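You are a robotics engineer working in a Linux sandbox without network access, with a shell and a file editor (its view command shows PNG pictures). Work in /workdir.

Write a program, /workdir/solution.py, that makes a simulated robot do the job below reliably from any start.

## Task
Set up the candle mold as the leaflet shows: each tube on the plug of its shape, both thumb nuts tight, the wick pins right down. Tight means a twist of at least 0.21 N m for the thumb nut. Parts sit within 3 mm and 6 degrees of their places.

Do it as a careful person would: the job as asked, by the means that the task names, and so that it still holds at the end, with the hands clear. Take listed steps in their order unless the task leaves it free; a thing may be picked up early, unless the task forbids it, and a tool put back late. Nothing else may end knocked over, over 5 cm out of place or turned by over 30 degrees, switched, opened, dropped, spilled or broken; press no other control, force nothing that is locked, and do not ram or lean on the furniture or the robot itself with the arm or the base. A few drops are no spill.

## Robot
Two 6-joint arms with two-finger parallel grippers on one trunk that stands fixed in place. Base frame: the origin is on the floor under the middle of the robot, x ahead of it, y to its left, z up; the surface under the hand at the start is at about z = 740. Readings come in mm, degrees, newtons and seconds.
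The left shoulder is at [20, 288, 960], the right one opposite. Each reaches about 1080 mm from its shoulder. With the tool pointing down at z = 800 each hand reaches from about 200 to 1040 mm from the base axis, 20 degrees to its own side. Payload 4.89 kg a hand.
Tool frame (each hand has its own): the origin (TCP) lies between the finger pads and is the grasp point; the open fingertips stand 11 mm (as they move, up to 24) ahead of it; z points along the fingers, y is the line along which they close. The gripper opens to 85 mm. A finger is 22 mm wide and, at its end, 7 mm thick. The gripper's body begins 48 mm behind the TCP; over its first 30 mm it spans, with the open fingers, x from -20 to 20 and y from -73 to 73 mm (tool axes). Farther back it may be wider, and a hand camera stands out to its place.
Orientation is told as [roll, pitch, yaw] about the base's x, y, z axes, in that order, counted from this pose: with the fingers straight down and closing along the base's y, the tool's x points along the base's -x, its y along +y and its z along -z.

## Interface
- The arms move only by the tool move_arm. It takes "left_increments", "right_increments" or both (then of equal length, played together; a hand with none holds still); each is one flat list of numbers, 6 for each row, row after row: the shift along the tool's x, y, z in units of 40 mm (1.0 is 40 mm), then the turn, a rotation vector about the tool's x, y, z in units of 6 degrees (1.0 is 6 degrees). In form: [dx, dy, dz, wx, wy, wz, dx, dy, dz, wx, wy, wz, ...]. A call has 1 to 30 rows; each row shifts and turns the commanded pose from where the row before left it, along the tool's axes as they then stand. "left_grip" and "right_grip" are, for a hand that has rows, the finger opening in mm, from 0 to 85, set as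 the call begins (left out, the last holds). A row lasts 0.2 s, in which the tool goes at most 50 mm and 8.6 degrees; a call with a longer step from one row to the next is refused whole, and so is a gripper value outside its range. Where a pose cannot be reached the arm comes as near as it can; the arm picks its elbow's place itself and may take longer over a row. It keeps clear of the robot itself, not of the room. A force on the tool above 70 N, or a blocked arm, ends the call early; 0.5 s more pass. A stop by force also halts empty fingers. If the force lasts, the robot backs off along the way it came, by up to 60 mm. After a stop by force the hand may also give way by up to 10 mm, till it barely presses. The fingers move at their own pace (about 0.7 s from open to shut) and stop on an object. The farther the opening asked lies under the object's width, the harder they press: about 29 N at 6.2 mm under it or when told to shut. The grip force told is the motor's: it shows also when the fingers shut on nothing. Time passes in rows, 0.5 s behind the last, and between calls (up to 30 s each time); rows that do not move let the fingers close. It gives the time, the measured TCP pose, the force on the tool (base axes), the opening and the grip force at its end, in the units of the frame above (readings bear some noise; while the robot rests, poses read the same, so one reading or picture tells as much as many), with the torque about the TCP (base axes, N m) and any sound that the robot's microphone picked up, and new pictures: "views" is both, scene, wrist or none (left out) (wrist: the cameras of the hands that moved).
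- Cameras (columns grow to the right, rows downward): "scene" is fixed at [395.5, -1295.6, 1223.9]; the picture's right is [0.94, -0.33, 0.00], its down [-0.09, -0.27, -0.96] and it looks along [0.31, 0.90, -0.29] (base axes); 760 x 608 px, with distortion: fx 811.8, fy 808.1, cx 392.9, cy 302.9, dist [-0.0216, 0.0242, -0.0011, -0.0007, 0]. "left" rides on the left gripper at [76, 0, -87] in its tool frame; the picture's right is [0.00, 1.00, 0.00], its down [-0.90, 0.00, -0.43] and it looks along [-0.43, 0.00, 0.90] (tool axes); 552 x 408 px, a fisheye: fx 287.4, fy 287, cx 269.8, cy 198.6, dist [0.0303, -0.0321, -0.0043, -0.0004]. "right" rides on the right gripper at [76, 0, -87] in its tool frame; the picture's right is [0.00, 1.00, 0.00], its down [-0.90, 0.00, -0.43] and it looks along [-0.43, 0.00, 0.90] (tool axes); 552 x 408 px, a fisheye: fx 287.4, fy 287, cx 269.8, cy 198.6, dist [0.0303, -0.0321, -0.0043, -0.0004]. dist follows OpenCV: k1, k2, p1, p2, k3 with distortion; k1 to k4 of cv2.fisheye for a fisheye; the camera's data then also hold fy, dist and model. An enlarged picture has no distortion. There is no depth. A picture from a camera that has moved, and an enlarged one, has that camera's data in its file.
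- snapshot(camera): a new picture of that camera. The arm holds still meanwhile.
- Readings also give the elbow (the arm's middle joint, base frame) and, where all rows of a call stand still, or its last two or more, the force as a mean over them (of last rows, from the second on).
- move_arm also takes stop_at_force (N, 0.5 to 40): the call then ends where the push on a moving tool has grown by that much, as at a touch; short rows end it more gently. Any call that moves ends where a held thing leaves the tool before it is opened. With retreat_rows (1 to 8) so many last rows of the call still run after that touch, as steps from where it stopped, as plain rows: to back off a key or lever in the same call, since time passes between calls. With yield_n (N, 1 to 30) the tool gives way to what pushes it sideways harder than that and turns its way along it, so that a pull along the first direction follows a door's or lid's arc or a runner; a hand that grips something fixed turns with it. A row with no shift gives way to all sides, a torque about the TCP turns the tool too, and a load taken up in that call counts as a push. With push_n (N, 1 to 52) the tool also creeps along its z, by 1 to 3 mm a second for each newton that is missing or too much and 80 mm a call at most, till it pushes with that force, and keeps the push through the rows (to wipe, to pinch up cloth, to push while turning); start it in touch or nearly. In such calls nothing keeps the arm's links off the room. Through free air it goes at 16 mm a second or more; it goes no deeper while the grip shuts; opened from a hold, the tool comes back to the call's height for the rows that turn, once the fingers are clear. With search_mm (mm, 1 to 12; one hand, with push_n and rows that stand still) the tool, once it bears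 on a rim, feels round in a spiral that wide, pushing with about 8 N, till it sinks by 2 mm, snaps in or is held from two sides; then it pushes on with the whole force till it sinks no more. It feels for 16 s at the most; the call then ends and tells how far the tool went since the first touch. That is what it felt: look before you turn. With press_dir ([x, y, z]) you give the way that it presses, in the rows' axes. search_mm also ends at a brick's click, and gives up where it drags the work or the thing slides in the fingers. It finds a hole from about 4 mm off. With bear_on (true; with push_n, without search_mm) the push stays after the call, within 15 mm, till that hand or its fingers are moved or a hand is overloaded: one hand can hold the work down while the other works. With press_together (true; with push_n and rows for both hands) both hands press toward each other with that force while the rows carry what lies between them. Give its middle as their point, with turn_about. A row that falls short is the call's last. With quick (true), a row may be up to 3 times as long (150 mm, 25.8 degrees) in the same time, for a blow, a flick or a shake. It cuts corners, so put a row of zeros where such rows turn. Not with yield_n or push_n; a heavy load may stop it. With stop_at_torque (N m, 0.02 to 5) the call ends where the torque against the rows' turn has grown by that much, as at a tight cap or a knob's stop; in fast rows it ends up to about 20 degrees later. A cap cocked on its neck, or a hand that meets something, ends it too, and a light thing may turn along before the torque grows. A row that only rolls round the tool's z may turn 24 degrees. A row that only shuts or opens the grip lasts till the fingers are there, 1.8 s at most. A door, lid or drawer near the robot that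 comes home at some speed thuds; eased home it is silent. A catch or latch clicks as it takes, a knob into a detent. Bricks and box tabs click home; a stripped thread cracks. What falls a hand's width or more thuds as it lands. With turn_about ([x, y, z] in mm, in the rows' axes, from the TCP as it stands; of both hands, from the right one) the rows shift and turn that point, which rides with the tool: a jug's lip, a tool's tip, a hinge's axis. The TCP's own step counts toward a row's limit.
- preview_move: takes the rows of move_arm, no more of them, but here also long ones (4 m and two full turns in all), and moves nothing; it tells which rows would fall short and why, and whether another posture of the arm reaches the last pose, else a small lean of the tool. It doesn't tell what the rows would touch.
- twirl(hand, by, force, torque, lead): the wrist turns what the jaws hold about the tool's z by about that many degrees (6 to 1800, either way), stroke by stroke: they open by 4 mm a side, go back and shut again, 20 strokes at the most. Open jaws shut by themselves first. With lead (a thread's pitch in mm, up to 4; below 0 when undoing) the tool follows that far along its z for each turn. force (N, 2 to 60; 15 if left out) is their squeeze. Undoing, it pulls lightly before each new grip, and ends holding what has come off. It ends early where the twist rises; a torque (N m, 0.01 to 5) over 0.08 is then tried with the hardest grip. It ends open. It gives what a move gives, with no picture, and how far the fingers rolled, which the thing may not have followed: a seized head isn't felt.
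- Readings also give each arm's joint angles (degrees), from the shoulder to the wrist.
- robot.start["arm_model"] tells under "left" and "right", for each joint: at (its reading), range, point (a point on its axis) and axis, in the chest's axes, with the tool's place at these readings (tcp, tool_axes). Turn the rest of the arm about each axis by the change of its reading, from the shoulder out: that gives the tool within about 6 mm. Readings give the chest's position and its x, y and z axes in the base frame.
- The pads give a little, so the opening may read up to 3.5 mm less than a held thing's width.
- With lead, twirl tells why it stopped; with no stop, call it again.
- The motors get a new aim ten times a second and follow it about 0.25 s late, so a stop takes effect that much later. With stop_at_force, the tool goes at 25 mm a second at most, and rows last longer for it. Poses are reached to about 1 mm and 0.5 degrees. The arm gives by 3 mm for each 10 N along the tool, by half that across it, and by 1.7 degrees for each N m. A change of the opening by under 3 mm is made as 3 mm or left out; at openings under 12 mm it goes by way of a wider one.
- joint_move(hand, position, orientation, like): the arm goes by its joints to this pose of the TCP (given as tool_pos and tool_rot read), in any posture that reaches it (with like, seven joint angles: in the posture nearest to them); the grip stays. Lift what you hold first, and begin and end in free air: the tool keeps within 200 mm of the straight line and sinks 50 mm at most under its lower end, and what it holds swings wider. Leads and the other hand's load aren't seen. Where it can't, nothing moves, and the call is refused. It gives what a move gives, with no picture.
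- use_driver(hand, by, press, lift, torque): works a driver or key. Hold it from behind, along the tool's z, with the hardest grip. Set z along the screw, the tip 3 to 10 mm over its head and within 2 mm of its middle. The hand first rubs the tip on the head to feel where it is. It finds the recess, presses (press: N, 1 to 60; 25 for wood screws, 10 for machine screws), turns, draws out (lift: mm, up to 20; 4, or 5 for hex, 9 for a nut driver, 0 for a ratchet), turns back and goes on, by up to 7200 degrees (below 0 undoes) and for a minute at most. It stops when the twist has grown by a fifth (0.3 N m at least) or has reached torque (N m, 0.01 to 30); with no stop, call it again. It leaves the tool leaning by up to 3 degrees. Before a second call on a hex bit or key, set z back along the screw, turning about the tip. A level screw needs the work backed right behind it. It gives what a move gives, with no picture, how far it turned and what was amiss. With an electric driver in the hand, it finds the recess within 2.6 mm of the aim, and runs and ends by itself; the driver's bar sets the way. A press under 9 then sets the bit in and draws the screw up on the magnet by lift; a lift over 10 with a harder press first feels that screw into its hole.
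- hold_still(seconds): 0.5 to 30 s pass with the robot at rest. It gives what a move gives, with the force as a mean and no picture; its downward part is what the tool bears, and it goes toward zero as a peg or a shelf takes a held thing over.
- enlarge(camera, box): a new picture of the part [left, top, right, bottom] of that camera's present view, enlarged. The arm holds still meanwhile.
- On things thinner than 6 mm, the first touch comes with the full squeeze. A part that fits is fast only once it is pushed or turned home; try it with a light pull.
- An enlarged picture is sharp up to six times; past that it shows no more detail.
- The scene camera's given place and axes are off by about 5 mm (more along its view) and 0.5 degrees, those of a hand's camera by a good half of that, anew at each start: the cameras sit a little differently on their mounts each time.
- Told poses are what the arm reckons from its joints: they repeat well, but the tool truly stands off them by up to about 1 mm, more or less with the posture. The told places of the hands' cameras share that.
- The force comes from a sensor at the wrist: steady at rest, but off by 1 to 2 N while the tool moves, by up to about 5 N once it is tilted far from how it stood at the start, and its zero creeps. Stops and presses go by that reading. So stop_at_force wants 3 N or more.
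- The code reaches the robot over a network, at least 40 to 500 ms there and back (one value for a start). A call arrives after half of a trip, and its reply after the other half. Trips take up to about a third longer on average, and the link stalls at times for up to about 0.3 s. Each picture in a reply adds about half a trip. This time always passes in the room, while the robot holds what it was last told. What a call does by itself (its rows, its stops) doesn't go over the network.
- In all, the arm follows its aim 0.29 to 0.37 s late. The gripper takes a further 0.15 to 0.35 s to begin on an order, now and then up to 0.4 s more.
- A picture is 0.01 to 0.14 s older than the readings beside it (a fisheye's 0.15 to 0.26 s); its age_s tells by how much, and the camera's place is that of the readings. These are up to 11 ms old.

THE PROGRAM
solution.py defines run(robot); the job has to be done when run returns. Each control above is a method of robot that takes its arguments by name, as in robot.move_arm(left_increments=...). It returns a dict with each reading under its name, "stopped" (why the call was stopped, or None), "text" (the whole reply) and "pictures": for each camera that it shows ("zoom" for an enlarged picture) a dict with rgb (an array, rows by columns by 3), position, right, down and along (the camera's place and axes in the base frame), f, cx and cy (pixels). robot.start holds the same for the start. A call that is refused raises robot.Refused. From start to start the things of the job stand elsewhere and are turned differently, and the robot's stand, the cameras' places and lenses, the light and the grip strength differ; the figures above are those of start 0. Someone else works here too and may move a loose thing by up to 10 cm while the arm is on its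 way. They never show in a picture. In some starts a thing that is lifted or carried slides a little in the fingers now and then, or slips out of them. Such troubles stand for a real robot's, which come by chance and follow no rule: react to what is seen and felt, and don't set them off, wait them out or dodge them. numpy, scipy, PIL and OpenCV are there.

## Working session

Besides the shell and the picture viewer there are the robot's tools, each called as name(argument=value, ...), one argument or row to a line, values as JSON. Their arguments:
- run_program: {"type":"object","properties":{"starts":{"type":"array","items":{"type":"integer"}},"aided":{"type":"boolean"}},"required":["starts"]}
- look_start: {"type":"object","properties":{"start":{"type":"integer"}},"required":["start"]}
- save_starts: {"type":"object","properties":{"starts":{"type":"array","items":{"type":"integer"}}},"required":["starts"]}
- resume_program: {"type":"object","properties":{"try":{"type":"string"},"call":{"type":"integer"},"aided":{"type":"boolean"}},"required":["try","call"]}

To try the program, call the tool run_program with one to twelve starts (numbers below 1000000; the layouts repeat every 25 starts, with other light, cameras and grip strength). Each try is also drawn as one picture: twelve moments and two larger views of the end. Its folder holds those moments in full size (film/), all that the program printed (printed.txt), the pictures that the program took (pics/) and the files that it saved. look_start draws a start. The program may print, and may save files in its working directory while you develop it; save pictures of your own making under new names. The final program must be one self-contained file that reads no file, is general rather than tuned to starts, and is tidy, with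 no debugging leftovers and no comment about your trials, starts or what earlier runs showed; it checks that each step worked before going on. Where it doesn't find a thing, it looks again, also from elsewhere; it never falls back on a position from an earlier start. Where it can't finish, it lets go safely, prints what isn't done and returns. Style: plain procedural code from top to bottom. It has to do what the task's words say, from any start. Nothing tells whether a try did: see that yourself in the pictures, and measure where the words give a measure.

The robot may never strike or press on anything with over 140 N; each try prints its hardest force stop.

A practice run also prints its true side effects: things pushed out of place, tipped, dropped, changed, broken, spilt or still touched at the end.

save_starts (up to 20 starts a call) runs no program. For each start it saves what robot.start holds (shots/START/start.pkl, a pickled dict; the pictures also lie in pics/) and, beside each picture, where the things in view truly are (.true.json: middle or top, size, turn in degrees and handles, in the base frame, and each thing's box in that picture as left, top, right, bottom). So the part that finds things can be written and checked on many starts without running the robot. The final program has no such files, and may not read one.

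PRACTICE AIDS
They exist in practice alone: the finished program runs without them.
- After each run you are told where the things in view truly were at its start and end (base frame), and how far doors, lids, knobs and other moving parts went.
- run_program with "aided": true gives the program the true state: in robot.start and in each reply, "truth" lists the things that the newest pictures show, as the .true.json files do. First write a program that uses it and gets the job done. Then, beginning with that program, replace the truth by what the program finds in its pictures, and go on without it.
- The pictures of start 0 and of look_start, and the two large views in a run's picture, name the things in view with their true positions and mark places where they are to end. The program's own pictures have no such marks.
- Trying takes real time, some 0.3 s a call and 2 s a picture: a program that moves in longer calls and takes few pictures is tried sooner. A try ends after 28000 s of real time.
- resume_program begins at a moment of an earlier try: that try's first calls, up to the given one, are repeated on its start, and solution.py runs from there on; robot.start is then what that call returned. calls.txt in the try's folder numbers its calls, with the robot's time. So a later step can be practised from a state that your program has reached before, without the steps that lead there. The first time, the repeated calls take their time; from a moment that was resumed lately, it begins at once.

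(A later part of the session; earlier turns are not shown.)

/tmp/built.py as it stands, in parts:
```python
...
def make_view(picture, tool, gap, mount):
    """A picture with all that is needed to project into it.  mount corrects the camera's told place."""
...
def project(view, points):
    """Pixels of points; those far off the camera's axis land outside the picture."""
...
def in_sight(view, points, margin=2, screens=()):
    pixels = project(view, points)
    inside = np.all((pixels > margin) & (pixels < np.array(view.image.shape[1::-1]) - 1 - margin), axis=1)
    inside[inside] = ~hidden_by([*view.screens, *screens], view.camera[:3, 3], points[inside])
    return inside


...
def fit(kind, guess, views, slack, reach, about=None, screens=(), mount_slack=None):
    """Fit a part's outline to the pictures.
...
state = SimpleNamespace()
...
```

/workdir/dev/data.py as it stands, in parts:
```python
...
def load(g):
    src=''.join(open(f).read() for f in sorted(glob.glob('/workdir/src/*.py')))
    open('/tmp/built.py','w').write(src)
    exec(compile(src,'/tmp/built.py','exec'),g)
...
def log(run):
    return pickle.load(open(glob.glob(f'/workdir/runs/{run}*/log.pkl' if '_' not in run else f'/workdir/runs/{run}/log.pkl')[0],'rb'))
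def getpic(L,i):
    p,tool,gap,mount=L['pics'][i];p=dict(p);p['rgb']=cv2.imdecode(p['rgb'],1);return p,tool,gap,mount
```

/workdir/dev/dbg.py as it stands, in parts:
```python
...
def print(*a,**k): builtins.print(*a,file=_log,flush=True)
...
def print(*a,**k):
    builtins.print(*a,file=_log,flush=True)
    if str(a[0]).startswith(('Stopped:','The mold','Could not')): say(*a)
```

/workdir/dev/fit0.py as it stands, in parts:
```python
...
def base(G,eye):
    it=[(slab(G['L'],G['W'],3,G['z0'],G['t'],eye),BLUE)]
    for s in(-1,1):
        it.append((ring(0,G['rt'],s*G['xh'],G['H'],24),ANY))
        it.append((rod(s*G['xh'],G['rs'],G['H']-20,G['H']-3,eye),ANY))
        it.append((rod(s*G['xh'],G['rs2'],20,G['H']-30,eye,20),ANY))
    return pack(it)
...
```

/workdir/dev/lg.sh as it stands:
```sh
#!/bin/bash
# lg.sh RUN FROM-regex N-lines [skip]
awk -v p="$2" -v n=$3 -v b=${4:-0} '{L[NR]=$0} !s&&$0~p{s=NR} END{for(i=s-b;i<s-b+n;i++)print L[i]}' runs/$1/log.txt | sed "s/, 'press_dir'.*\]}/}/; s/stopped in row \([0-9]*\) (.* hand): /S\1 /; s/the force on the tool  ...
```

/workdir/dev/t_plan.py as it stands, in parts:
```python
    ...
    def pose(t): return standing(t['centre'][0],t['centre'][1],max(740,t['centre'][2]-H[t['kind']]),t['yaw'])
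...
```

```bash
cd /workdir; cat src/70_plan.py; ls runs | tail -12; cat dev/data.py; grep -n "survey\|MARK\|mark" runs/061_start154/log.txt | tail -30
```

```text
# ---------------------------------------------------------------- choosing grips

SEAT = {"seal": BASE_TOP, "bar": BASE_TOP + SEAL_PLATE + TUBE_HEIGHT, "nut": 118.0,
        "pin": BASE_TOP + SEAL_PLATE + TUBE_HEIGHT + BAR_HEIGHT + PIN_HEAD - PIN_LENGTH,
        **dict.fromkeys(TUBES, BASE_TOP + SEAL_PLATE)}
ENTRY = {"seal": STUD_TOP, "bar": STUD_TOP, "nut": STUD_TOP, "pin": SEAT["bar"] + BAR_HEIGHT,
         **dict.fromkeys(TUBES, BASE_TOP + SEAL_TOP)}
WIDTH = {"seal": 58.0, "bar": 24.0, "nut": 29.0, "pin": 15.0, **dict.fromkeys(TUBES, 50.0)}
GRIP_ZONE = {"seal": (1.2, SEAL_PLATE), "bar": (2.5, BAR_HEIGHT), "nut": (4.5, NUT_HEIGHT),
             "pin": (PIN_LENGTH - PIN_HEAD + 3, PIN_LENGTH), **dict.fromkeys(TUBES, (45.0, TUBE_HEIGHT))}
PLAY, WRIST_RADIUS = 12.0, 55.0
DETOUR, COLLISION = 40.0, 300.0


def opening(width):
    return min(85.0, width + PLAY)


@cache
def gripper_points(gap):
    """Points on the hand's surface (tool frame) for any opening from this one down by PLAY."""
    half, tip = gap / 2, fingertip(gap - PLAY)
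    slices = [((-11, 11), (half - 4, half + 7), tip), ((-11, 11), (half, half + 13.5), tip - 5),
              ((-11, 11), (half, half + 13.5), tip - 20), ((-14, 14), (half, half + 22), tip - 36),
              ((-19, 19), (half - 10, half + 32), tip - 45), ((-20, 20), (0, max(half + 32, 62)), -48),
              ((-20, 20), (0, max(half + 32, 69)), -62), ((-57, 100), (0, 20), -80), ((-38, 38), (0, 38), -100),
              ((-60, 60), (0, 60), -185)]
    points = []
    for *spans, z in slices:
        xs, ys = (np.linspace(low, high, int((high - low) / (7 if z > -70 else 14)) + 2) for low, high in spans)
        points += [(x, side * y, z) for x in xs for y in ys for side in (1, -1)]
    return np.array(points)


def crowding(hand, tool, width, blocks):
    """A cost that grows as the hand or the wrist comes near things, and is large where it would hit one."""
    points, wrist = apply(tool, gripper_points(opening(width))), posture(hand, tool).wrist
    cost = COLLISION * (min(points[:, 2].min(), wrist[:, 2].min() - WRIST_RADIUS) < TABLE - 2)
    for block in blocks:
        room = distance_to(block, wrist).min() - WRIST_RADIUS
        if distance_to(block, tool[:3, 3]) < 200:
            room = min(room, distance_to(block, points).min())
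        cost += max(0.0, 8 - room) * 0.5 + COLLISION * (room < -1)
    return cost


def strain(hand, tool):
    """A cost that grows as the arm nears the end of its reach or of its last joint."""
    arm = posture(hand, tool)
    return max(0, 30 - arm.spare) / 10 + abs(arm.last_joint) / 200


def room_at(points):
    return sample(state.room, (points[None, :, :2] - WORK_AREA[0]) / CELL)


def obstacles(without):
    """Blocks that the hand has to keep off; as it comes from above, they include the room under overhangs."""
    blocks = solids("base", state.base.pose) + [box(hole, (-28, -28, -6), (28, 28, 30)) for hole in state.pin_holes]
    for part in state.parts:
        if part is not without and part.where in ("table", "mold"):
            blocks += solids(part.kind, part.pose)
            if part.kind == "bar":
                blocks.append(box(part.pose, (-140, -12, TABLE - part.pose[2, 3]), (140, 12, 0)))
            if part.kind == "pin" and not fallen(part.pose):
                blocks.append(box(part.pose, (-7.5, -7.5, 0), (7.5, 7.5, PIN_LENGTH - PIN_HEAD)))
    return blocks


def grip_on(kind, x, spin, tilt, roll=0):
    """A tool pose in an upright part's frame, with the pads on the part's grip zone."""
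    (floor, top), width = GRIP_ZONE[kind], WIDTH[kind]
    pose = pointing_down(0, 0, 0, spin) @ frame(turn=(roll, tilt, 0))
    tip_height = floor + 9 * abs(pose[2, 0]) + 0.3 * width * abs(pose[2, 1])
    middle = np.array([x, 0, min((floor + top) / 2, floor + 15)])
    pose[:3, 3] = middle + pose[:3, 2] * ((middle[2] - tip_height) / -pose[2, 2] - fingertip(width))
    return pose


def grips(kind, pose):
    """The ways to take an upright part: cost, the tool's pose in the part's frame, the width between the pads.

    The thin seal is best taken with the fingertips below it, where there is room for them.
    """
    shifts, rolls = ((0, -20, 20, -35, 35, -60, 60, -80, 80, -100, 100), (0, -4, 4)) if kind in PLATES else ((0,), (0,))
    tilts = (0, -8, -15, -22, -30) if kind == "pin" else (0, -8, 8, -15, 15, -22, 22, -30, 30)
    depths = {0, np.clip(pose[2, 3] - TABLE - 2, 0, 6) * (kind == "seal")}
    return [(abs(x) / 8 + abs(tilt) / 4 + 3 * abs(roll) - depth,
             raised(grip_on(kind, x, spin, tilt, roll), -depth), WIDTH[kind])
            for x in shifts for tilt in tilts for roll in rolls for spin in spins(kind) for depth in depths]


def sweeps(kind, pose):
    """The ways to begin a sideways push with shut fingers that lays a leaning plate flat, as grips of no width."""
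    middle, half = solids(kind, pose)[0]
    breadth, on_edge = abs(inv(level(pose)) @ middle)[1, 1:3] @ half[1:], lean_of(pose) > 60
    height = (middle[2, 3] - half[1] / 3 if on_edge else TABLE + BASE_TOP + 2) + fingertip(0)
    ways = [standing(*middle[:2, 3], height, yaw_of(pose) + side) for side in (0, 180)]
    return [(COLLISION / 2 + abs(x) / 8 - room_at(apply(way, np.linspace(*STUD_ENDS, 7) + (0, 75, 0))).mean(),
             inv(pose) @ way @ pointing_down(x, -breadth - 21, 0, spin), 0)
            for way in ways if on_edge or way[:3, 1] @ pose[:3, 2] * pose[2, 2] > 0
            for x in (0, -30, 30, -60, 60) for spin in range(0, 360, 90)]


def upturned_seal_grip(x, spin, tilt):
    """A deep, leaning grip from the seal's underside; the plugs keep it off the table."""
    return TURNED_OVER @ raised(grip_on("seal", x, spin, tilt), -5)


def fallen_grips(kind, pose):
    """The ways to take a fallen part.  Fingers that lean along it by 45 degrees can turn it up; others only carry it.

    Each hold tells its cost, a point on the part's axis, the heading of the lean, how far back from the
    point and under it the fingers' lowest corner goes, and the part's width there.
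    """
    if kind in PLATES:
        return grips(kind, pose) if pose[2, 2] > 0 else [
            (abs(x) / 8, upturned_seal_grip(x, spin, tilt), WIDTH[kind])
            for x in (-20, 20, -35, 35, -50, 50) for spin in spins(kind) for tilt in (-30, 30)]
    top = np.degrees(np.arctan2(pose[1, 2], pose[0, 2]))
    if kind in TUBES:
        width = 58 if kind == "hex" else 50
        holds = [(29 - back, TUBE_HEIGHT / 2, top + end, back, 16, width) for back in (29, 15) for end in (0, 180)]
        holds += [(DETOUR, TUBE_HEIGHT / 2, top + side, 8, 0, TUBE_HEIGHT) for side in (-90, 90)]
    elif kind == "pin":
        holds = [(0, PIN_LENGTH - PIN_HEAD / 2, top + end, 7, 6, WIDTH[kind]) for end in (0, 180)]
        holds += [(5, along, top + end, 7, 2 + along / 35, 4) for along in (70, 52, 35, 20) for end in (0, 180)]
    elif pose[2, 2] < -0.7:
        holds = [(0, 10, heading, 4, 4.5, WIDTH[kind]) for heading in range(0, 360, 20)]
    else:
        holds = [(0, 10, top, 7, 12, WIDTH[kind])]
        holds += [(DETOUR, NUT_HEIGHT / 2, top + side, 8, -1, NUT_HEIGHT) for side in (-90, 90)]
    return [(cost + lean / 15 * (1 + camera_under / 90) + DETOUR * (lean < 45 and kind != "pin"),
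             inv(pose) @ standing(*apply(pose, (0, 0, along)), heading)
             @ frame((np.interp(lean, (0, 45), (min(back, 11), back)), 0, -under), (0, lean, 0))
             @ pointing_down(-11, 0, fingertip(width), camera_under), width)
            for cost, along, heading, back, under, width in holds
            for lean in (45, 30, 15, 0) for camera_under in (0, 180)]


def spins(kind):
    """The turns about its axis that leave a part's gripped faces as they were."""
    step = {"seal": 180, "bar": 180, "hex": 60, "square": 90}.get(kind, 15)
    return range(0, 360, step)


def place_of(part, spin, height):
    """A part's pose at its place on the mold, turned by spin, with its underside at a height over the base's."""
    x = part.slot
    if part.kind in TUBES:
        x = PLUG_X[part.kind] * np.sign(state.base.pose[:3, 0] @ state.parts[0].pose[:3, 0])
    return state.base.pose @ standing(x, 0, height, spin)


def tips_on(kind, in_hand):
    """The height of the hand's lowest point over the underside of the part that it holds."""
    return apply(inv(in_hand), gripper_points(opening(WIDTH[kind])))[:, 2].min()


def tool_to_seat(part, spin, in_hand):
    """The tool pose at which a part is let go: on its seat, or as near as the fingertips allow."""
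    return place_of(part, spin, SEAT[part.kind] + max(0, -tips_on(part.kind, in_hand))) @ inv(in_hand)


def slant_of(in_hand):
    """The angle by which a held part is off upright while the fingers point down."""
    return np.degrees(np.arccos(np.clip(-in_hand[2, 2], -1, 1)))


def may_be_laid(kind, in_hand):
    return kind != "pin" or slant_of(in_hand) > 38


def placing(hand, part, in_hand):
    """The cost and the spin with which a hand best puts a part that it holds like this in its place.

    The spin is None where the part has to be laid on the table and taken anew.
    """
    best = (DETOUR if may_be_laid(part.kind, in_hand) else np.inf, None)
    off_centre = abs(apply(inv(in_hand), (0, 0, fingertip(WIDTH[part.kind])))[0])
    if part.kind != "pin" and (slant_of(in_hand) > 40 or off_centre > 50):
        return best
    blocks = obstacles(part)
    for spin in spins(part.kind):
        seated = tool_to_seat(part, spin, in_hand)
        hover = place_of(part, spin, ENTRY[part.kind] + 12) @ inv(in_hand)
        if reachable(hand, seated) and reachable(hand, hover):
            cost = strain(hand, hover)
            if cost < best[0]:
                cost += crowding(hand, seated, WIDTH[part.kind], blocks)
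                best = min(best, (cost, spin), key=lambda option: option[0])
    return best


def similar(grip, other):
    return norm(grip[:3, 3] - other[:3, 3]) < 12 and abs(grip[:3, 1] @ other[:3, 1]) > 0.9


def choose_grip(part, hands=HANDS):
    """The best way to take a part and put it in its place; its cost is infinite if there is none."""
    blocks, options = obstacles(part), []
    ways = (fallen_grips if fallen(part.pose) else grips)(part.kind, part.pose)
    if part.kind in PLATES and lean_of(part.pose) > 12:
        ways += sweeps(part.kind, part.pose)
    for cost, grip, width in ways:
        cost += sum(25 for failed in part.failed if similar(grip, failed))
        for hand in hands:
            tool = part.pose @ grip
            if reachable(hand, tool) and reachable(hand, raised(tool, 55), 1):
                options.append(SimpleNamespace(cost=cost + strain(hand, raised(tool, 55)),
                                               hand=hand, grip=grip, width=width))
    best, known = SimpleNamespace(cost=np.inf), {}
    for option in sorted(options, key=lambda option: option.cost):
        if option.cost < best.cost:
            option.cost += crowding(option.hand, part.pose @ option.grip, option.width, blocks)
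        if option.cost < best.cost:
            key = option.hand, *inv(option.grip)[:3, 2:].round(2).flat
            if key not in known:
                known[key] = placing(option.hand, part, inv(option.grip))[0]
            option.cost += known[key]
            best = min(best, option, key=lambda option: option.cost)
    return best


def resting(part, spot):
    """The pose in which a held part can be laid on a spot: as near to upright as the hand can turn it."""
    slant, down = slant_of(part.in_hand), part.in_hand[2, :2]
    if part.kind in PLATES or (part.kind != "pin" and not 53 < slant < 143):
        return spot if slant < 90 else nut_stances(spot)[1]
    step = 360 / SIDES[part.kind] if SIDES.get(part.kind) else 1
    spin = step * round((-90 - np.degrees(np.arctan2(down[1], down[0]))) / step)
    height, along, pitch = {"pin": (5, PIN_LENGTH / 2, -3), "nut": (14, 10, 0)}.get(part.kind, (25, TUBE_HEIGHT / 2, 0))
    return lying(spot, height, along, 0, pitch) @ standing(0, 0, 0, spin)


def choose_spot(part):
    """The tool pose that lays the held part on bare table, where it is handy for the next grip."""
    hand, blocks = part.hand, obstacles(part)
    axis = np.linspace(*STUD_ENDS, 7) if part.kind in PLATES else np.zeros((1, 3))

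    def awkwardness(place):
        room = room_at(apply(place, axis)).min()
        spare = posture(hand, pointing_down(*place[:2, 3], TABLE + 60)).spare
        return (max(0, 110 - room) / 5 + COLLISION * (room < 35) + max(0, 200 - spare) / 10
                + norm(place[:3, 3] - state.base.pose[:3, 3]) / 50)

    places = [standing(*spot, TABLE, yaw) for _, _, spot in peaks(state.room, 45, 60, 40) for yaw in range(0, 360, 30)]
    options = []
    for place in sorted(places, key=awkwardness)[:36]:
        tool = resting(part, place) @ inv(part.in_hand)
        if reachable(hand, tool, 30):
            laid = SimpleNamespace(**{**vars(part), "pose": tool @ part.in_hand, "failed": []})
            cost = awkwardness(place) + strain(hand, tool) + crowding(hand, tool, part.width, blocks)
            options.append((cost + choose_grip(laid).cost, tool))
    return min(options, key=lambda option: option[0], default=(0, part.pose @ inv(part.in_hand)))[1]


def choose_swing(nut):
    """The hand, its pose at the start of a stroke (about the nut's foot) and the stroke that turn a nut best."""
    foot, blocks, options = standing(*nut.pose[:3, 3]), obstacles(nut), []
    for hand in HANDS:
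        middle = posture(hand, pointing_down(*nut.pose[:3, 3])).last_joint
        for tilt in (0, -8, -15, -22, -30):
            for half in range(10, 121 if tilt else 151, 10):
                ends = [grip_on("nut", 0, middle + side * half, tilt) for side in (1, -1)]
                if not all(reachable(hand, raised(foot @ end, 12))
                           and crowding(hand, foot @ end, nut.width, blocks) < COLLISION for end in ends):
                    break
                merit = half + tilt + (hand == nut.hand) - strain(hand, foot @ ends[0])
                options.append((merit, hand, ends[0], 2 * half))
    if not options:
        raise Trouble("a nut is out of reach")
    return max(options, key=lambda option: option[0])[1:]
060_start143
060_start144
060_start145
060_start146
061_start147
061_start148
061_start149
061_start150
061_start151
061_start152
061_start153
061_start154
import os;os.environ["OMP_NUM_THREADS"]=os.environ["OPENBLAS_NUM_THREADS"]="1"
import json,pickle,glob,numpy as np,sys,os
np.set_printoptions(suppress=True,linewidth=200,precision=2)
AB={'mold base':'base','mold seal':'seal','clamp bar':'bar','parts rest':'rest','thumb nut':'nut','wick pin':'pin','hexagonal mold tube':'hex','round mold tube':'round','square mold tube':'square'}
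def truth(s):
    seen={}
    for c in('scene','left','right'):
        for t in json.load(open(f'/workdir/shots/{s%25}/pics/000_{c}.true.json'))['things']:
            t['kind']=AB.get(t['name'],t['name']); seen[(t['name'],tuple(t['centre']))]=t
    return list(seen.values())
def survey(s):
    return pickle.load(open(glob.glob(f'/workdir/runs/00[67]_start{s}/log.pkl')[0],'rb'))
STARTS=[s for s in range(25) if s!=12]
def load(g):
    src=''.join(open(f).read() for f in sorted(glob.glob('/workdir/src/*.py')))
    open('/tmp/built.py','w').write(src)
    exec(compile(src,'/tmp/built.py','exec'),g)
import cv2
def log(run):
    return pickle.load(open(glob.glob(f'/workdir/runs/{run}*/log.pkl' if '_' not in run else f'/workdir/runs/{run}/log.pkl')[0],'rb'))
def getpic(L,i):
    p,tool,gap,mount=L['pics'][i];p=dict(p);p['rgb']=cv2.imdecode(p['rgb'],1);return p,tool,gap,mount
2:== mark 34 seal t=87 real=110
10:== mark 49 seal t=143 real=168
35:== mark 97 round t=272 real=343
43:== mark 113 round t=311 real=385
58:== mark 148 round t=413 real=508
82:== mark 200 round t=559 real=673
96:== mark 220 bar t=598 real=719
104:== mark 236 bar t=638 real=763
124:== mark 282 nut t=750 real=902
140:== mark 303 nut t=795 real=960
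148:== mark 319 nut t=828 real=993
181:== mark 387 clamp t=1018 real=1212
318:== mark 555 pin t=1299 real=1647
326:== mark 569 pin t=1327 real=1676
344:== mark 613 pin t=1441 real=1806
353:== mark 631 pin t=1485 real=1848
372:== mark 674 pin t=1611 real=1984
380:== mark 688 pin t=1638 real=2013
385:== mark 707 pin t=1700 real=2086
392:== mark 729 pin t=1778 real=2179
398:== mark 737 pin t=1795 real=2200
402:== mark 744 pin t=1813 real=2215
407:== mark 764 pin t=1882 real=2286
412:== mark 784 pin t=1949 real=2359
417:== mark 804 pin t=2012 real=2422
420:== mark 820 pin t=2063 real=2475
425:== mark 841 pin t=2128 real=2535
430:== mark 860 pin t=2184 real=2593
```

```bash
cd /workdir; dev/lg.sh 061_start154 'mark 674' 62 0; cat dev/inject.py; cat dev/dbg.py | head -80
```

```text
== mark 674 pin t=1611 real=1984
pin grip 4.7 right 15.0 [908.74 -159.43 866.12 -178.09 7.07 -164.75]
 fit#2821 pin pics[145] share 0.63 [910.83 -161.07 744.83 -1.57 0.47 -0.01] d [0.62 2.11 -0.04 0.5 0.06 0. ]
 t1621 right {'right_grip': 0.0} [910.1, -158.4, 866.7] F [0.0, -0.4, 1.7] M [0.07, 0.05, 0.03] gap 14.4 28.8 
 t1633 right {'right_grip': 22.4} [910.4, -158.9, 1002.6] F [-0.2, -0.4, 1.6] M [0.08, 0.01, 0.03] gap 22.6 0.0 
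 t1634 right {'right_grip': 0.0} [910.4, -158.9, 1002.5] F [0.2, -0.4, 1.6] M [0.07, 0.05, 0.03] gap 0.0 20.5 
 TROUBLE t1634 n685 DROP pin near
 t1636 right {'right_grip': 12.0} [910.4, -158.9, 1002.6] F [0.0, -0.7, 1.8] M [0.11, 0.04, 0.03] gap 11.8 0.1 
== mark 688 pin t=1638 real=2013
 found pin:table[1078. 290. 764. 91. 0. -81.]
pin grip 13.1 left 15.0 [960.74 271.99 781.63 180. 45. -171.12]
 fit#3389 pin pics[152, 153] share 0.32 [1070.3 291.58 778.33 102.5 -0.14 -80.3 ] d [-2.44 14.49 7.39 11.84 0.82 0.16]
 TROUBLE t1697 n705 the wick pin is not where it was seen
== mark 707 pin t=1700 real=2086
 found pin:table[793. -2. 777. 106. -0. -78.]
pin grip 1290.2 left 4 [776.89 -5.79 795.42 -180. -15. -167.61]
 fit#3962 pin pics[160, 161] share 0.71 [796.72 -13.52 754.65 93.27 0.32 -83.78] d [11.74 -22.18 5.18 -12.63 -6.02 1.21]
pin grip 1618.7 left 4 [731.22 -20.64 770.71 180. 0. 6.21]
 t1775 left {'saf': 8, 'left_grip': 16.0} [732.0, -21.2, 887.5] F [-0.2, 0.0, 0.8] M [0.02, -0.06, 0.02] gap 15.5 0.1 S4 
 TROUBLE t1775 n727 S4 
== mark 729 pin t=1778 real=2179
pin grip 1643.7 left 4 [731.22 -20.64 770.71 180. 0. 6.21]
 fit#3985 pin pics[162, 163] share 0.94 [797.15 -17.9 748.93 93.41 0.39 -85.06] d [4.44 -5.68 0.37 0.15 -1.29 -0. ]
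pin grip 2214.0 left 15.0 [691.22 -27.02 761.04 -180. 0. -175.08]
 t1792 left {'saf': 8, 'left_grip': 27.0} [691.6, -27.8, 873.6] F [-1.0, 1.4, 1.6] M [-0.04, -0.08, 0.02] gap 26.6 0.0 S6 
 TROUBLE t1792 n735 S6 
== mark 737 pin t=1795 real=2200
pin grip 2214.6 right 4 [781.24 -19.27 769.22 -180. 0. -175.08]
 fit#4002 pin pics[164, 165] share 0.32 [793.03 -11.63 769.6 101.77 -0.36 -81.71] d [-6.74 20.8 2.33 8.38 3.39 0.55]
 TROUBLE t1810 n742 the wick pin is not where it was seen
== mark 744 pin t=1813 real=2215
 found pin:table[452. -220. 751. 83. 0. 13.]
pin grip 6.1 right 15.0 [478.35 -335.41 782.55 -180. -45. 102.87]
 fit#4570 pin pics[172, 173] share 0.04 [444.66 -223.28 784.77 98.2 -0.37 16.83] d [-7.88 33.02 5.27 15.14 3.88 0.87]
 TROUBLE t1879 n762 the wick pin is not where it was seen
== mark 764 pin t=1882 real=2286
 found pin:table[950. 165. 766. 92. -0. 174.]
pin grip 48.9 left 4 [953.29 202.17 788.3 -180. -15. -95.69]
 fit#5141 pin pics[180, 181] share 0.06 [948.88 166.49 771.65 91.46 -0.31 171.07] d [0.89 5.25 1.45 -0.58 -3.22 0.02]
 TROUBLE t1946 n782 the wick pin is not where it was seen
== mark 784 pin t=1949 real=2359
 found pin:table[796. 13. 767. 102. 1. -86.]
pin grip 980.6 left 4 [778.97 12.26 786.59 -180. -15. -176. ]
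 fit#5720 pin pics[188, 189] share 0.26 [798.82 9.72 757.27 93.39 0.87 -87.85] d [4.07 -10.42 -0.44 -9.06 -1.99 0.33]
 TROUBLE t2009 n802 the wick pin is not where it was seen
== mark 804 pin t=2012 real=2422
 found pin:lost[796. 13. 767. 102. 1. -86.]
 TROUBLE t2049 n818 a wick pin is not to be seen
== mark 820 pin t=2063 real=2475
 found pin:table[443. -204. 745. 80. -0. 18.]
pin grip 5.8 right 15.0 [478.49 -316.04 781.94 180. -45. 107.76]
 fit#6835 pin pics[202, 203] share 0.08 [435.98 -211.69 735.64 74.35 0.62 20.47] d [-8.66 -9.66 3.12 -5.29 2.78 -0.13]
 TROUBLE t2125 n839 the wick pin is not where it was seen
== mark 841 pin t=2128 real=2535
 found pin:table
pin grip 4.7 left 15.0 [930.66 176.18 867.14 179.59 7.83 164.94]
 fit#7412 pin pics[210, 211] share 0.05 [930.17 175.21 745.99 0.42 0.1 0. ] d [-2.71 -1.28 0.08 -0.02 0.04 -0. ]
 TROUBLE t2182 n858 the wick pin is not where it was seen
== mark 860 pin t=2184 real=2593
 found pin:table[936. -245. 790. 104. -2. -179.]
pin grip 47.9 right 4 [935.33 -228.34 808.53 180. -15. 91.69]
 fit#7975 pin pics[218, 219] share 0.28 [941.58 -246.16 768.11 91.36 -2.46 -177.75] d [-6.64 -21.01 3.95 -12.19 1.12 -0.22]
# development only: drop parts at random
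def _inject():
    ml=globals()['measure_load'];done=set();R=SimpleNamespace(rng=None)
    P={'seal':.4,'bar':.4,'nut':.6,'pin':.5}
    def g(hand):
        part=state.held[hand]
        if R.rng is None: R.rng=np.random.default_rng(int(state.base.pose[0,3]*100))
        rng=R.rng
        if part.order not in done:
            done.add(part.order)
            if rng.random()<P.get(part.kind,.35):
                t=tool_of(hand);low=(t@part.in_hand)[2,3]-TABLE
                if rng.random()<.55:
                    move(hand,raised(t,rng.uniform(50,150)-low),step=15);how='near'
                    if part.kind in('nut',*TUBES): move(hand,leaned(hand,tool_of(hand),rng.uniform(0,30)))
                else:
                    f=rng.uniform(.1,.8);d=(place_of(part,0,0)[:3,3]-t[:3,3])*(f,f,0)
                    move(hand,within_reach(hand,frame(d)@t),step=25);how='way%.1f'%f
                set_gap(hand,min(85,gap_of(hand)+8));set_gap(hand,0)
                raise Trouble(f'DROP {part.kind} {how}')
        return ml(hand)
    globals()['measure_load']=g
_inject()

# ================= development only
import pickle, os, time, traceback
np.set_printoptions(precision=2, suppress=True, linewidth=170)
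import builtins
_log=open('log.txt','w')
def print(*a,**k): builtins.print(*a,file=_log,flush=True)
say=builtins.print
DBG = SimpleNamespace(pics=[], fits=[], n=0, calls=0)
def pr(T): return np.r_[T[:3,3], Rotation.from_matrix(T[:3,:3]).as_euler('xyz',degrees=True)].round(2)
_make_view = make_view
def make_view(picture, tool, gap, mount):
    v=_make_view(picture, tool, gap, mount); v.idx=len(DBG.pics)
    DBG.pics.append(({k:(cv2.imencode('.png',a)[1] if k=='rgb' else a) for k,a in picture.items()},tool,gap,mount.copy()))
    return v
_fit = fit
def fit(kind, guess, views, slack, reach, about=None, screens=(), mount_slack=None):
    m=_fit(kind, guess, views, slack, reach, about, screens, mount_slack)
    DBG.fits.append(dict(kind=kind,guess=guess,views=[v.idx for v in views],slack=slack,reach=reach,about=about,screens=screens,mount_slack=mount_slack,pose=m.pose,share=m.share,mount=m.mount))
    m.no=len(DBG.fits)-1;m.idx=[v.idx for v in views];m.guess=guess
    return m
_call = call
def call(control, **a):
    r=_call(control, **a); DBG.calls+=1
    h=a.get('hand') or ('left' if 'left_increments' in a else 'right')
    if r.get('stopped') or control!='move_arm' or 'push_n' in a or (h+"_grip" in a and len(a[h+"_increments"])==6):
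        print(f"    t{r['clock']:.0f} {control} {h}",{k:v for k,v in a.items() if 'incr' not in k and k!='hand'},r[h+'_tool_pos'],'F',r[h+'_contact_force'],'M',r[h+'_torque'],'gap',r[h+'_finger_gap'],r[h+'_grasp_force'],(r['stopped'] or '')[:110])
        if control!='move_arm' or 'search_mm' in a: print('      text:',' | '.join(l for l in r['text'].split('\n') if not l.startswith(('left_','right_','chest','clock')))[:500])
    return r
DBG.marks={}
class Counting:
    def __init__(s,r): s.r=r; s.start=r.start; s.Refused=r.Refused
    def __getattr__(s,n):
        def f(**k):
            DBG.n+=1; return getattr(s.r,n)(**k)
        return f
def mark(name):
    DBG.marks[DBG.n]=pickle.dumps({k:v for k,v in vars(state).items() if k not in('robot','readings','lens')})
    DBG.lens={h:dict(vars(v),image=v.image.shape) for h,v in state.lens.items()}
    print(f'== mark {DBG.n} {name} t={state.readings["clock"]:.0f} real={time.time()-DBG.t0:.0f}')
def restore(robot,blob):
    import base64
    n,st,lens=pickle.loads(base64.b64decode(blob));DBG.n=n
    vars(state).update(pickle.loads(st));state.robot=robot;state.readings=dict(robot.start)
    state.lens={h:SimpleNamespace(**dict(v,image=np.zeros(v['image'],np.float32))) for h,v in lens.items()}
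    if 'right_tool_pos' not in state.readings: call('hold_still',seconds=.5)
def dump():
    pickle.dump(dict(pics=DBG.pics,fits=DBG.fits,marks=DBG.marks,lens=getattr(DBG,'lens',None)),open('log.pkl','wb'))
def guarded(f):
    def run(robot):
        DBG.t0=time.time()
        try: f(Counting(robot))
        except Exception: print(traceback.format_exc());say(traceback.format_exc()[-150:])
        finally: dump()
    return run
class Trouble(Trouble):
    def __init__(s,t): print(f'  TROUBLE t{state.readings["clock"]:.0f} n{DBG.n}',t[:120]);say(f't{state.readings["clock"]:.0f}',t.split('hand): ')[-1].replace('the ','')[:36],end=' | '); super().__init__(t)
def _wrap(name,after=None,before=None):
    f=globals()[name]
    def g(*a,**k):
        if before: before(*a)
        r=f(*a,**k)
        if after: after(r,*a)
        return r
    globals()[name]=g
def _rel(h): return pr(inv(state.base.pose)@tool_of(h)@state.held[h].in_hand)
_wrap('plan_grip',lambda r,p,*a:print(p.kind,'grip',round(r.cost,1),r.hand,r.width,pr(p.pose@r.grip)))
_wrap('measure_load',lambda r,h:print('  in hand',pr(state.held[h].in_hand),'gap',gap_of(h),state.readings[h+'_grasp_force']))
_wrap('feed_down',lambda r,p,z:print('  touch',_rel(p.hand)),lambda p,z:print('  hover',_rel(p.hand)))
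_wrap('true_up',lambda r,p,z:print('  trued',_rel(p.hand)))
_wrap('sweep',None,lambda *a:say('SWEEP',end=' | '))
_wrap('gauge_pin',lambda r,p,*a:print('  gauged',pr(p.in_hand)))
_wrap('measure_nut',lambda r,h,n:print(f'  left {r:.2f}'))
_wrap('swing',lambda r,h,g,a,s:a>0 and print(f'  swing {a:.0f} -> {r[0]:.0f} {r[1]}',state.readings[h+'_torque'],state.readings[h+'_contact_force']))
_wrap('grasp_nut',lambda r,h,g,n:print(f'  idle {r:.2f} now {twist_on(h,n):.2f}'))
_wrap('tighten',lambda r,n:print(f'  TIGHTENED {n.slot}'))
_wrap('best_fit',lambda m,k,g,*a:print(f'    fit#{m.no} {k} pics{m.idx} share {m.share:.2f}',pr(m.pose),'d',pr(inv(g[0])@m.pose)))
_wrap('find_parts',lambda r:print('  found',' '.join(f'{p.kind}:{p.where}'+(str(pr(p.pose).round()) if fallen(p.pose) else '') for p in state.parts if p.where!='mold')))
_wrap('choose_spot',lambda r,p:(print('  spot',pr(r),pr(r@p.in_hand)),say('lay',p.kind,end=' | ')))
_wrap('install',None,lambda p:mark(p[0].kind))
```

```bash
cd /workdir; cp -r src /tmp/src_061; cat > /tmp/t1.py <<'EOF'
import sys;sys.path.insert(0,'dev')
from data import *
load(globals())
import re
for run in ['061_start154','061_start150','061_start149','061_start147','061_start151','061_start152','061_start153']:
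    L=log(run);txt=open(f'runs/{run}/log.txt').read()
    for m in re.finditer(r'fit#(\d+) (pin|nut) pics\[(\d+), (\d+)\] share ([\d.]+)',txt):
        if float(m[5])<.33: continue
        f=L['fits'][int(m[1])]
        views=[make_view(*getpic(L,i)) for i in f['views']]
        r=fit(f['kind'],f['guess'],views,f['slack'],f['reach'],f['about'],f['screens'])
        print(run,m[1],m[2],round(r.share,2),round(r.support),r.pose[:3,3].round())
EOF
python3 /tmp/t1.py
```

```text
061_start154 1541 nut 0.81 174 [ 788. -111.  755.]
061_start154 1545 nut 0.7 121 [ 687. -257.  755.]
061_start154 2209 pin 0.73 141 [ 911. -211.  746.]
061_start154 2221 pin 0.69 130 [ 763. -122.  741.]
061_start154 2809 pin 0.76 143 [886. -88. 740.]
061_start154 3962 pin 0.71 3 [797. -14. 755.]
061_start154 3985 pin 0.94 2 [797. -18. 749.]
061_start150 930 nut 0.65 140 [ 824. -256.  755.]
061_start150 971 nut 0.47 82 [585. -29. 755.]
061_start150 1270 nut 0.86 158 [655.  26. 741.]
061_start150 2523 pin 0.73 137 [ 905. -175.  784.]
061_start150 2542 pin 0.68 127 [ 540. -176.  741.]
061_start150 3715 pin 0.59 111 [ 539. -177.  748.]
061_start150 4298 pin 0.69 129 [ 540. -175.  740.]
061_start150 4320 pin 0.69 130 [ 586. -107.  743.]
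061_start150 11155 pin 0.8 10 [734.   5. 757.]
061_start149 1310 nut 0.85 157 [ 728. -170.  741.]
061_start149 1615 nut 0.57 106 [ 733. -175.  740.]
061_start149 3423 pin 0.8 153 [ 887. -166.  746.]
061_start149 3998 pin 0.61 115 [766. -25. 761.]
061_start149 4016 pin 0.7 127 [768. -25. 759.]
061_start149 4038 pin 0.72 133 [767. -26. 759.]
061_start149 4052 pin 0.73 134 [768. -26. 758.]
061_start149 4070 pin 0.77 138 [766. -24. 758.]
061_start149 4077 pin 0.72 132 [768. -26. 759.]
061_start149 4094 pin 0.72 132 [768. -25. 758.]
061_start149 4116 pin 0.64 119 [767. -26. 756.]
061_start149 4126 pin 0.77 138 [766. -24. 758.]
061_start149 4132 pin 0.69 127 [767. -26. 758.]
061_start149 4146 pin 0.7 128 [768. -26. 759.]
061_start147 1657 pin 0.73 138 [ 920. -319.  781.]
061_start147 1681 pin 0.73 138 [ 700. -277.  740.]
061_start147 2295 pin 0.69 131 [ 929. -237.  781.]
061_start147 2335 pin 0.78 147 [ 703. -277.  741.]
061_start151 1774 nut 0.54 101 [ 791. -367.  738.]
061_start151 5241 pin 0.66 124 [805.   8. 741.]
061_start151 5262 pin 0.69 130 [ 570. -150.  737.]
061_start151 5868 pin 0.72 139 [ 880. -180.  746.]
061_start151 6467 pin 0.67 129 [ 882. -230.  747.]
061_start152 1048 nut 0.77 143 [ 580. -144.  740.]
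061_start152 1786 pin 0.67 126 [ 883. -128.  779.]
061_start152 1830 pin 0.73 137 [ 632. -187.  742.]
061_start153 1030 nut 0.8 171 [ 604. -229.  755.]
061_start153 1258 nut 0.8 172 [ 665. -268.  755.]
061_start153 1263 nut 0.61 106 [ 582. -396.  754.]
061_start153 1963 pin 0.78 130 [ 867. -479.  748.]
061_start153 1992 pin 0.68 128 [ 666. -341.  742.]
061_start153 2583 pin 0.57 108 [ 673. -359.  742.]
```

```bash
cd /workdir; dev/lg.sh 061_start150 'mark 798' 50 14
```

```text
 t1894 right {'saf': 5} [757.0, -102.7, 887.1] F [0.9, -1.2, 2.0] M [0.06, 0.16, 0.02] gap 14.3 24.9 S2 
 t1899 right {'push_n': 4} [757.1, -102.9, 887.0] F [-0.3, -1.5, 4.9] M [0.07, 0.21, 0.03] gap 14.3 24.6 
 t1900 right {'saf': 5} [757.5, -102.5, 886.4] F [0.1, -1.7, 1.8] M [0.13, 0.12, 0.09] gap 14.3 24.4 S2 
 t1906 right {'push_n': 4} [757.3, -102.6, 886.1] F [1.5, -2.2, 4.6] M [0.07, 0.11, 0.04] gap 14.3 24.4 
 t1909 right {'saf': 5} [758.4, -101.9, 885.5] F [-0.3, -2.2, 1.7] M [0.11, 0.19, 0.09] gap 14.3 25.1 S2 
 t1914 right {'push_n': 4} [758.4, -102.3, 884.5] F [-0.2, -2.0, 2.2] M [0.06, 0.16, 0.03] gap 14.3 24.9 
 t1916 right {'saf': 5} [758.8, -102.0, 883.9] F [-1.1, -1.8, 1.3] M [0.1, 0.02, -0.01] gap 14.3 25.0 S2 
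 t1921 right {'push_n': 4} [758.8, -102.0, 883.4] F [0.6, -2.5, 4.9] M [0.01, 0.18, 0.03] gap 14.3 24.9 
 t1923 right {'saf': 5} [758.9, -101.8, 882.8] F [0.6, -1.7, 1.9] M [0.06, 0.16, 0.05] gap 14.3 24.7 S2 
 t1928 right {'push_n': 4} [759.3, -102.0, 878.4] F [1.1, -2.2, 3.0] M [0.11, 0.07, 0.07] gap 14.3 24.5 
 t1931 right {'saf': 5} [759.3, -101.9, 875.9] F [-0.7, -1.8, 2.7] M [0.09, 0.13, 0.04] gap 14.3 24.9 S2 
 touch [69.32 2.45 17.37 0.25 -0.09 -165.18]
 t1932 right {'right_grip': 27.0} [759.3, -101.8, 875.9] F [-1.3, -2.3, 2.0] M [0.1, 0.12, 0.05] gap 27.6 0.1 
 fit#4341 pin pics[168] share 0.58 [777.68 -93.71 757.14 0.24 -0.1 115.69] d [0.02 -0.65 -0.9 0.24 -0.09 -0. ]
== mark 798 pin t=1934 real=2395
 found pin:lost[947. 127. 794. 108. 2. 154.]
 TROUBLE t1970 n811 a wick pin is not to be seen
== mark 813 pin t=1982 real=2447
 found pin:table[1003. 205. 746. 80. -3. -170.]
pin grip 43.9 left 15.0 [985.51 314.29 783.57 180. -30. -80.94]
 fit#5448 pin pics[181, 182] share 0.21 [1008.9 203.05 748.95 85.55 -2.68 -171.63] d [-5.39 4.16 -2.35 5.41 -1.14 -0.05]
 TROUBLE t2043 n832 the wick pin is not where it was seen
== mark 834 pin t=2046 real=2507
 found pin:table[1004. 220. 751. 82. -3. -176.]
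 TROUBLE t2084 n848 the wick pin is out of reach
== mark 850 pin t=2095 real=2556
 found pin:table[725. -115. 755. 85. -0. -170.]
pin grip 686.2 right 4 [721.64 -97.16 780.23 180. -45. 100.35]
 fit#6579 pin pics[195, 196] share 0.28 [728.27 -110.51 750.35 85.58 -0.06 -169.8 ] d [-4.12 -5.44 3.86 0.49 -0.16 -0. ]
 TROUBLE t2157 n869 the wick pin is not where it was seen
== mark 871 pin t=2160 real=2622
 found pin:lost[725. -115. 755. 85. -0. -170.]
 TROUBLE t2195 n884 a wick pin is not to be seen
== mark 886 pin t=2207 real=2670
 found pin:table[941. 221. 790. 105. 3. 151.]
pin grip 42.9 left 15.0 [984.73 298.38 783.47 180. -30. 60.58]
 fit#7718 pin pics[209, 210] share 0.07 [951.41 218.81 813.13 114.65 2. 153.58] d [-11.3 22.54 -2.62 9.19 2.36 0.4 ]
 TROUBLE t2260 n904 the wick pin is not where it was seen
== mark 906 pin t=2262 real=2731
 found pin:table[738. -173. 762. 96. -4. -170.]
pin grip 56.8 right 4 [736.85 -169.48 781.89 180. -45. 100.62]
 fit#8283 pin pics[217, 218] share 0.23 [740.05 -173.74 757.66 97.34 -4.34 -168.66] d [-2.67 -4.14 -0.65 1.07 1.19 0.01]
 TROUBLE t2326 n925 the wick pin is not where it was seen
== mark 927 pin t=2329 real=2799
 found pin:table[731. -127. 754. 94. -0. -170.]
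pin grip 980.8 right 4 [730.46 -123.47 774.46 180. -45. 100.13]
 fit#8866 pin pics[225, 226] share 0.28 [733.08 -129.25 738.53 89.32 -0.29 -169.2 ] d [-1.65 -15.34 -1.29 -4.97 0.69 -0.09]
 TROUBLE t2392 n945 the wick pin is not where it was seen
== mark 947 pin t=2394 real=2867
 found pin:table[874. -751. 736. 83. -3. 93.]
```

```bash
cd /workdir; cat > /tmp/t2.py <<'EOF'
import sys;sys.path.insert(0,'dev')
from data import *
load(globals())
L=log('061_start150');vars(state).update(pickle.loads(L['marks'][798]))
ims=[]
P=np.array([[832,-120,759.]])
for i in list(range(169,175))+list(range(175,181)):
    p=getpic(L,i);v=make_view(*p);px=project(v,P)[0]
    if in_sight(v,P,20)[0]:
        im=cv2.copyMakeBorder(p[0]['rgb'],100,100,100,100,cv2.BORDER_CONSTANT);x,y=(px+100).astype(int)
        im=cv2.resize(im[y-80:y+80,x-80:x+80],None,fx=2.5,fy=2.5,interpolation=cv2.INTER_CUBIC);cv2.putText(im,str(i),(5,20),0,.7,(255,0,0),2);ims.append(im)
ims=ims[:6]
while len(ims)%3: ims.append(ims[0]*0)
cv2.imwrite('v/s.jpg',np.vstack([np.hstack(ims[i:i+3]) for i in range(0,len(ims),3)])[...,::-1])
print(state.base.pose, [h[:3,3] for h in state.pin_holes])
EOF
python3 /tmp/t2.py
```

```text
[[  0.19   0.98   0.   764.12]
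 [ -0.98   0.19  -0.   -25.23]
 [ -0.    -0.     1.   740.04]
 [  0.     0.     0.     1.  ]] [array([ 942.23, -249.97,  745.33]), array([ 921.38, -206.93,  745.61]), array([ 904.16, -157.94,  745.69])]
```

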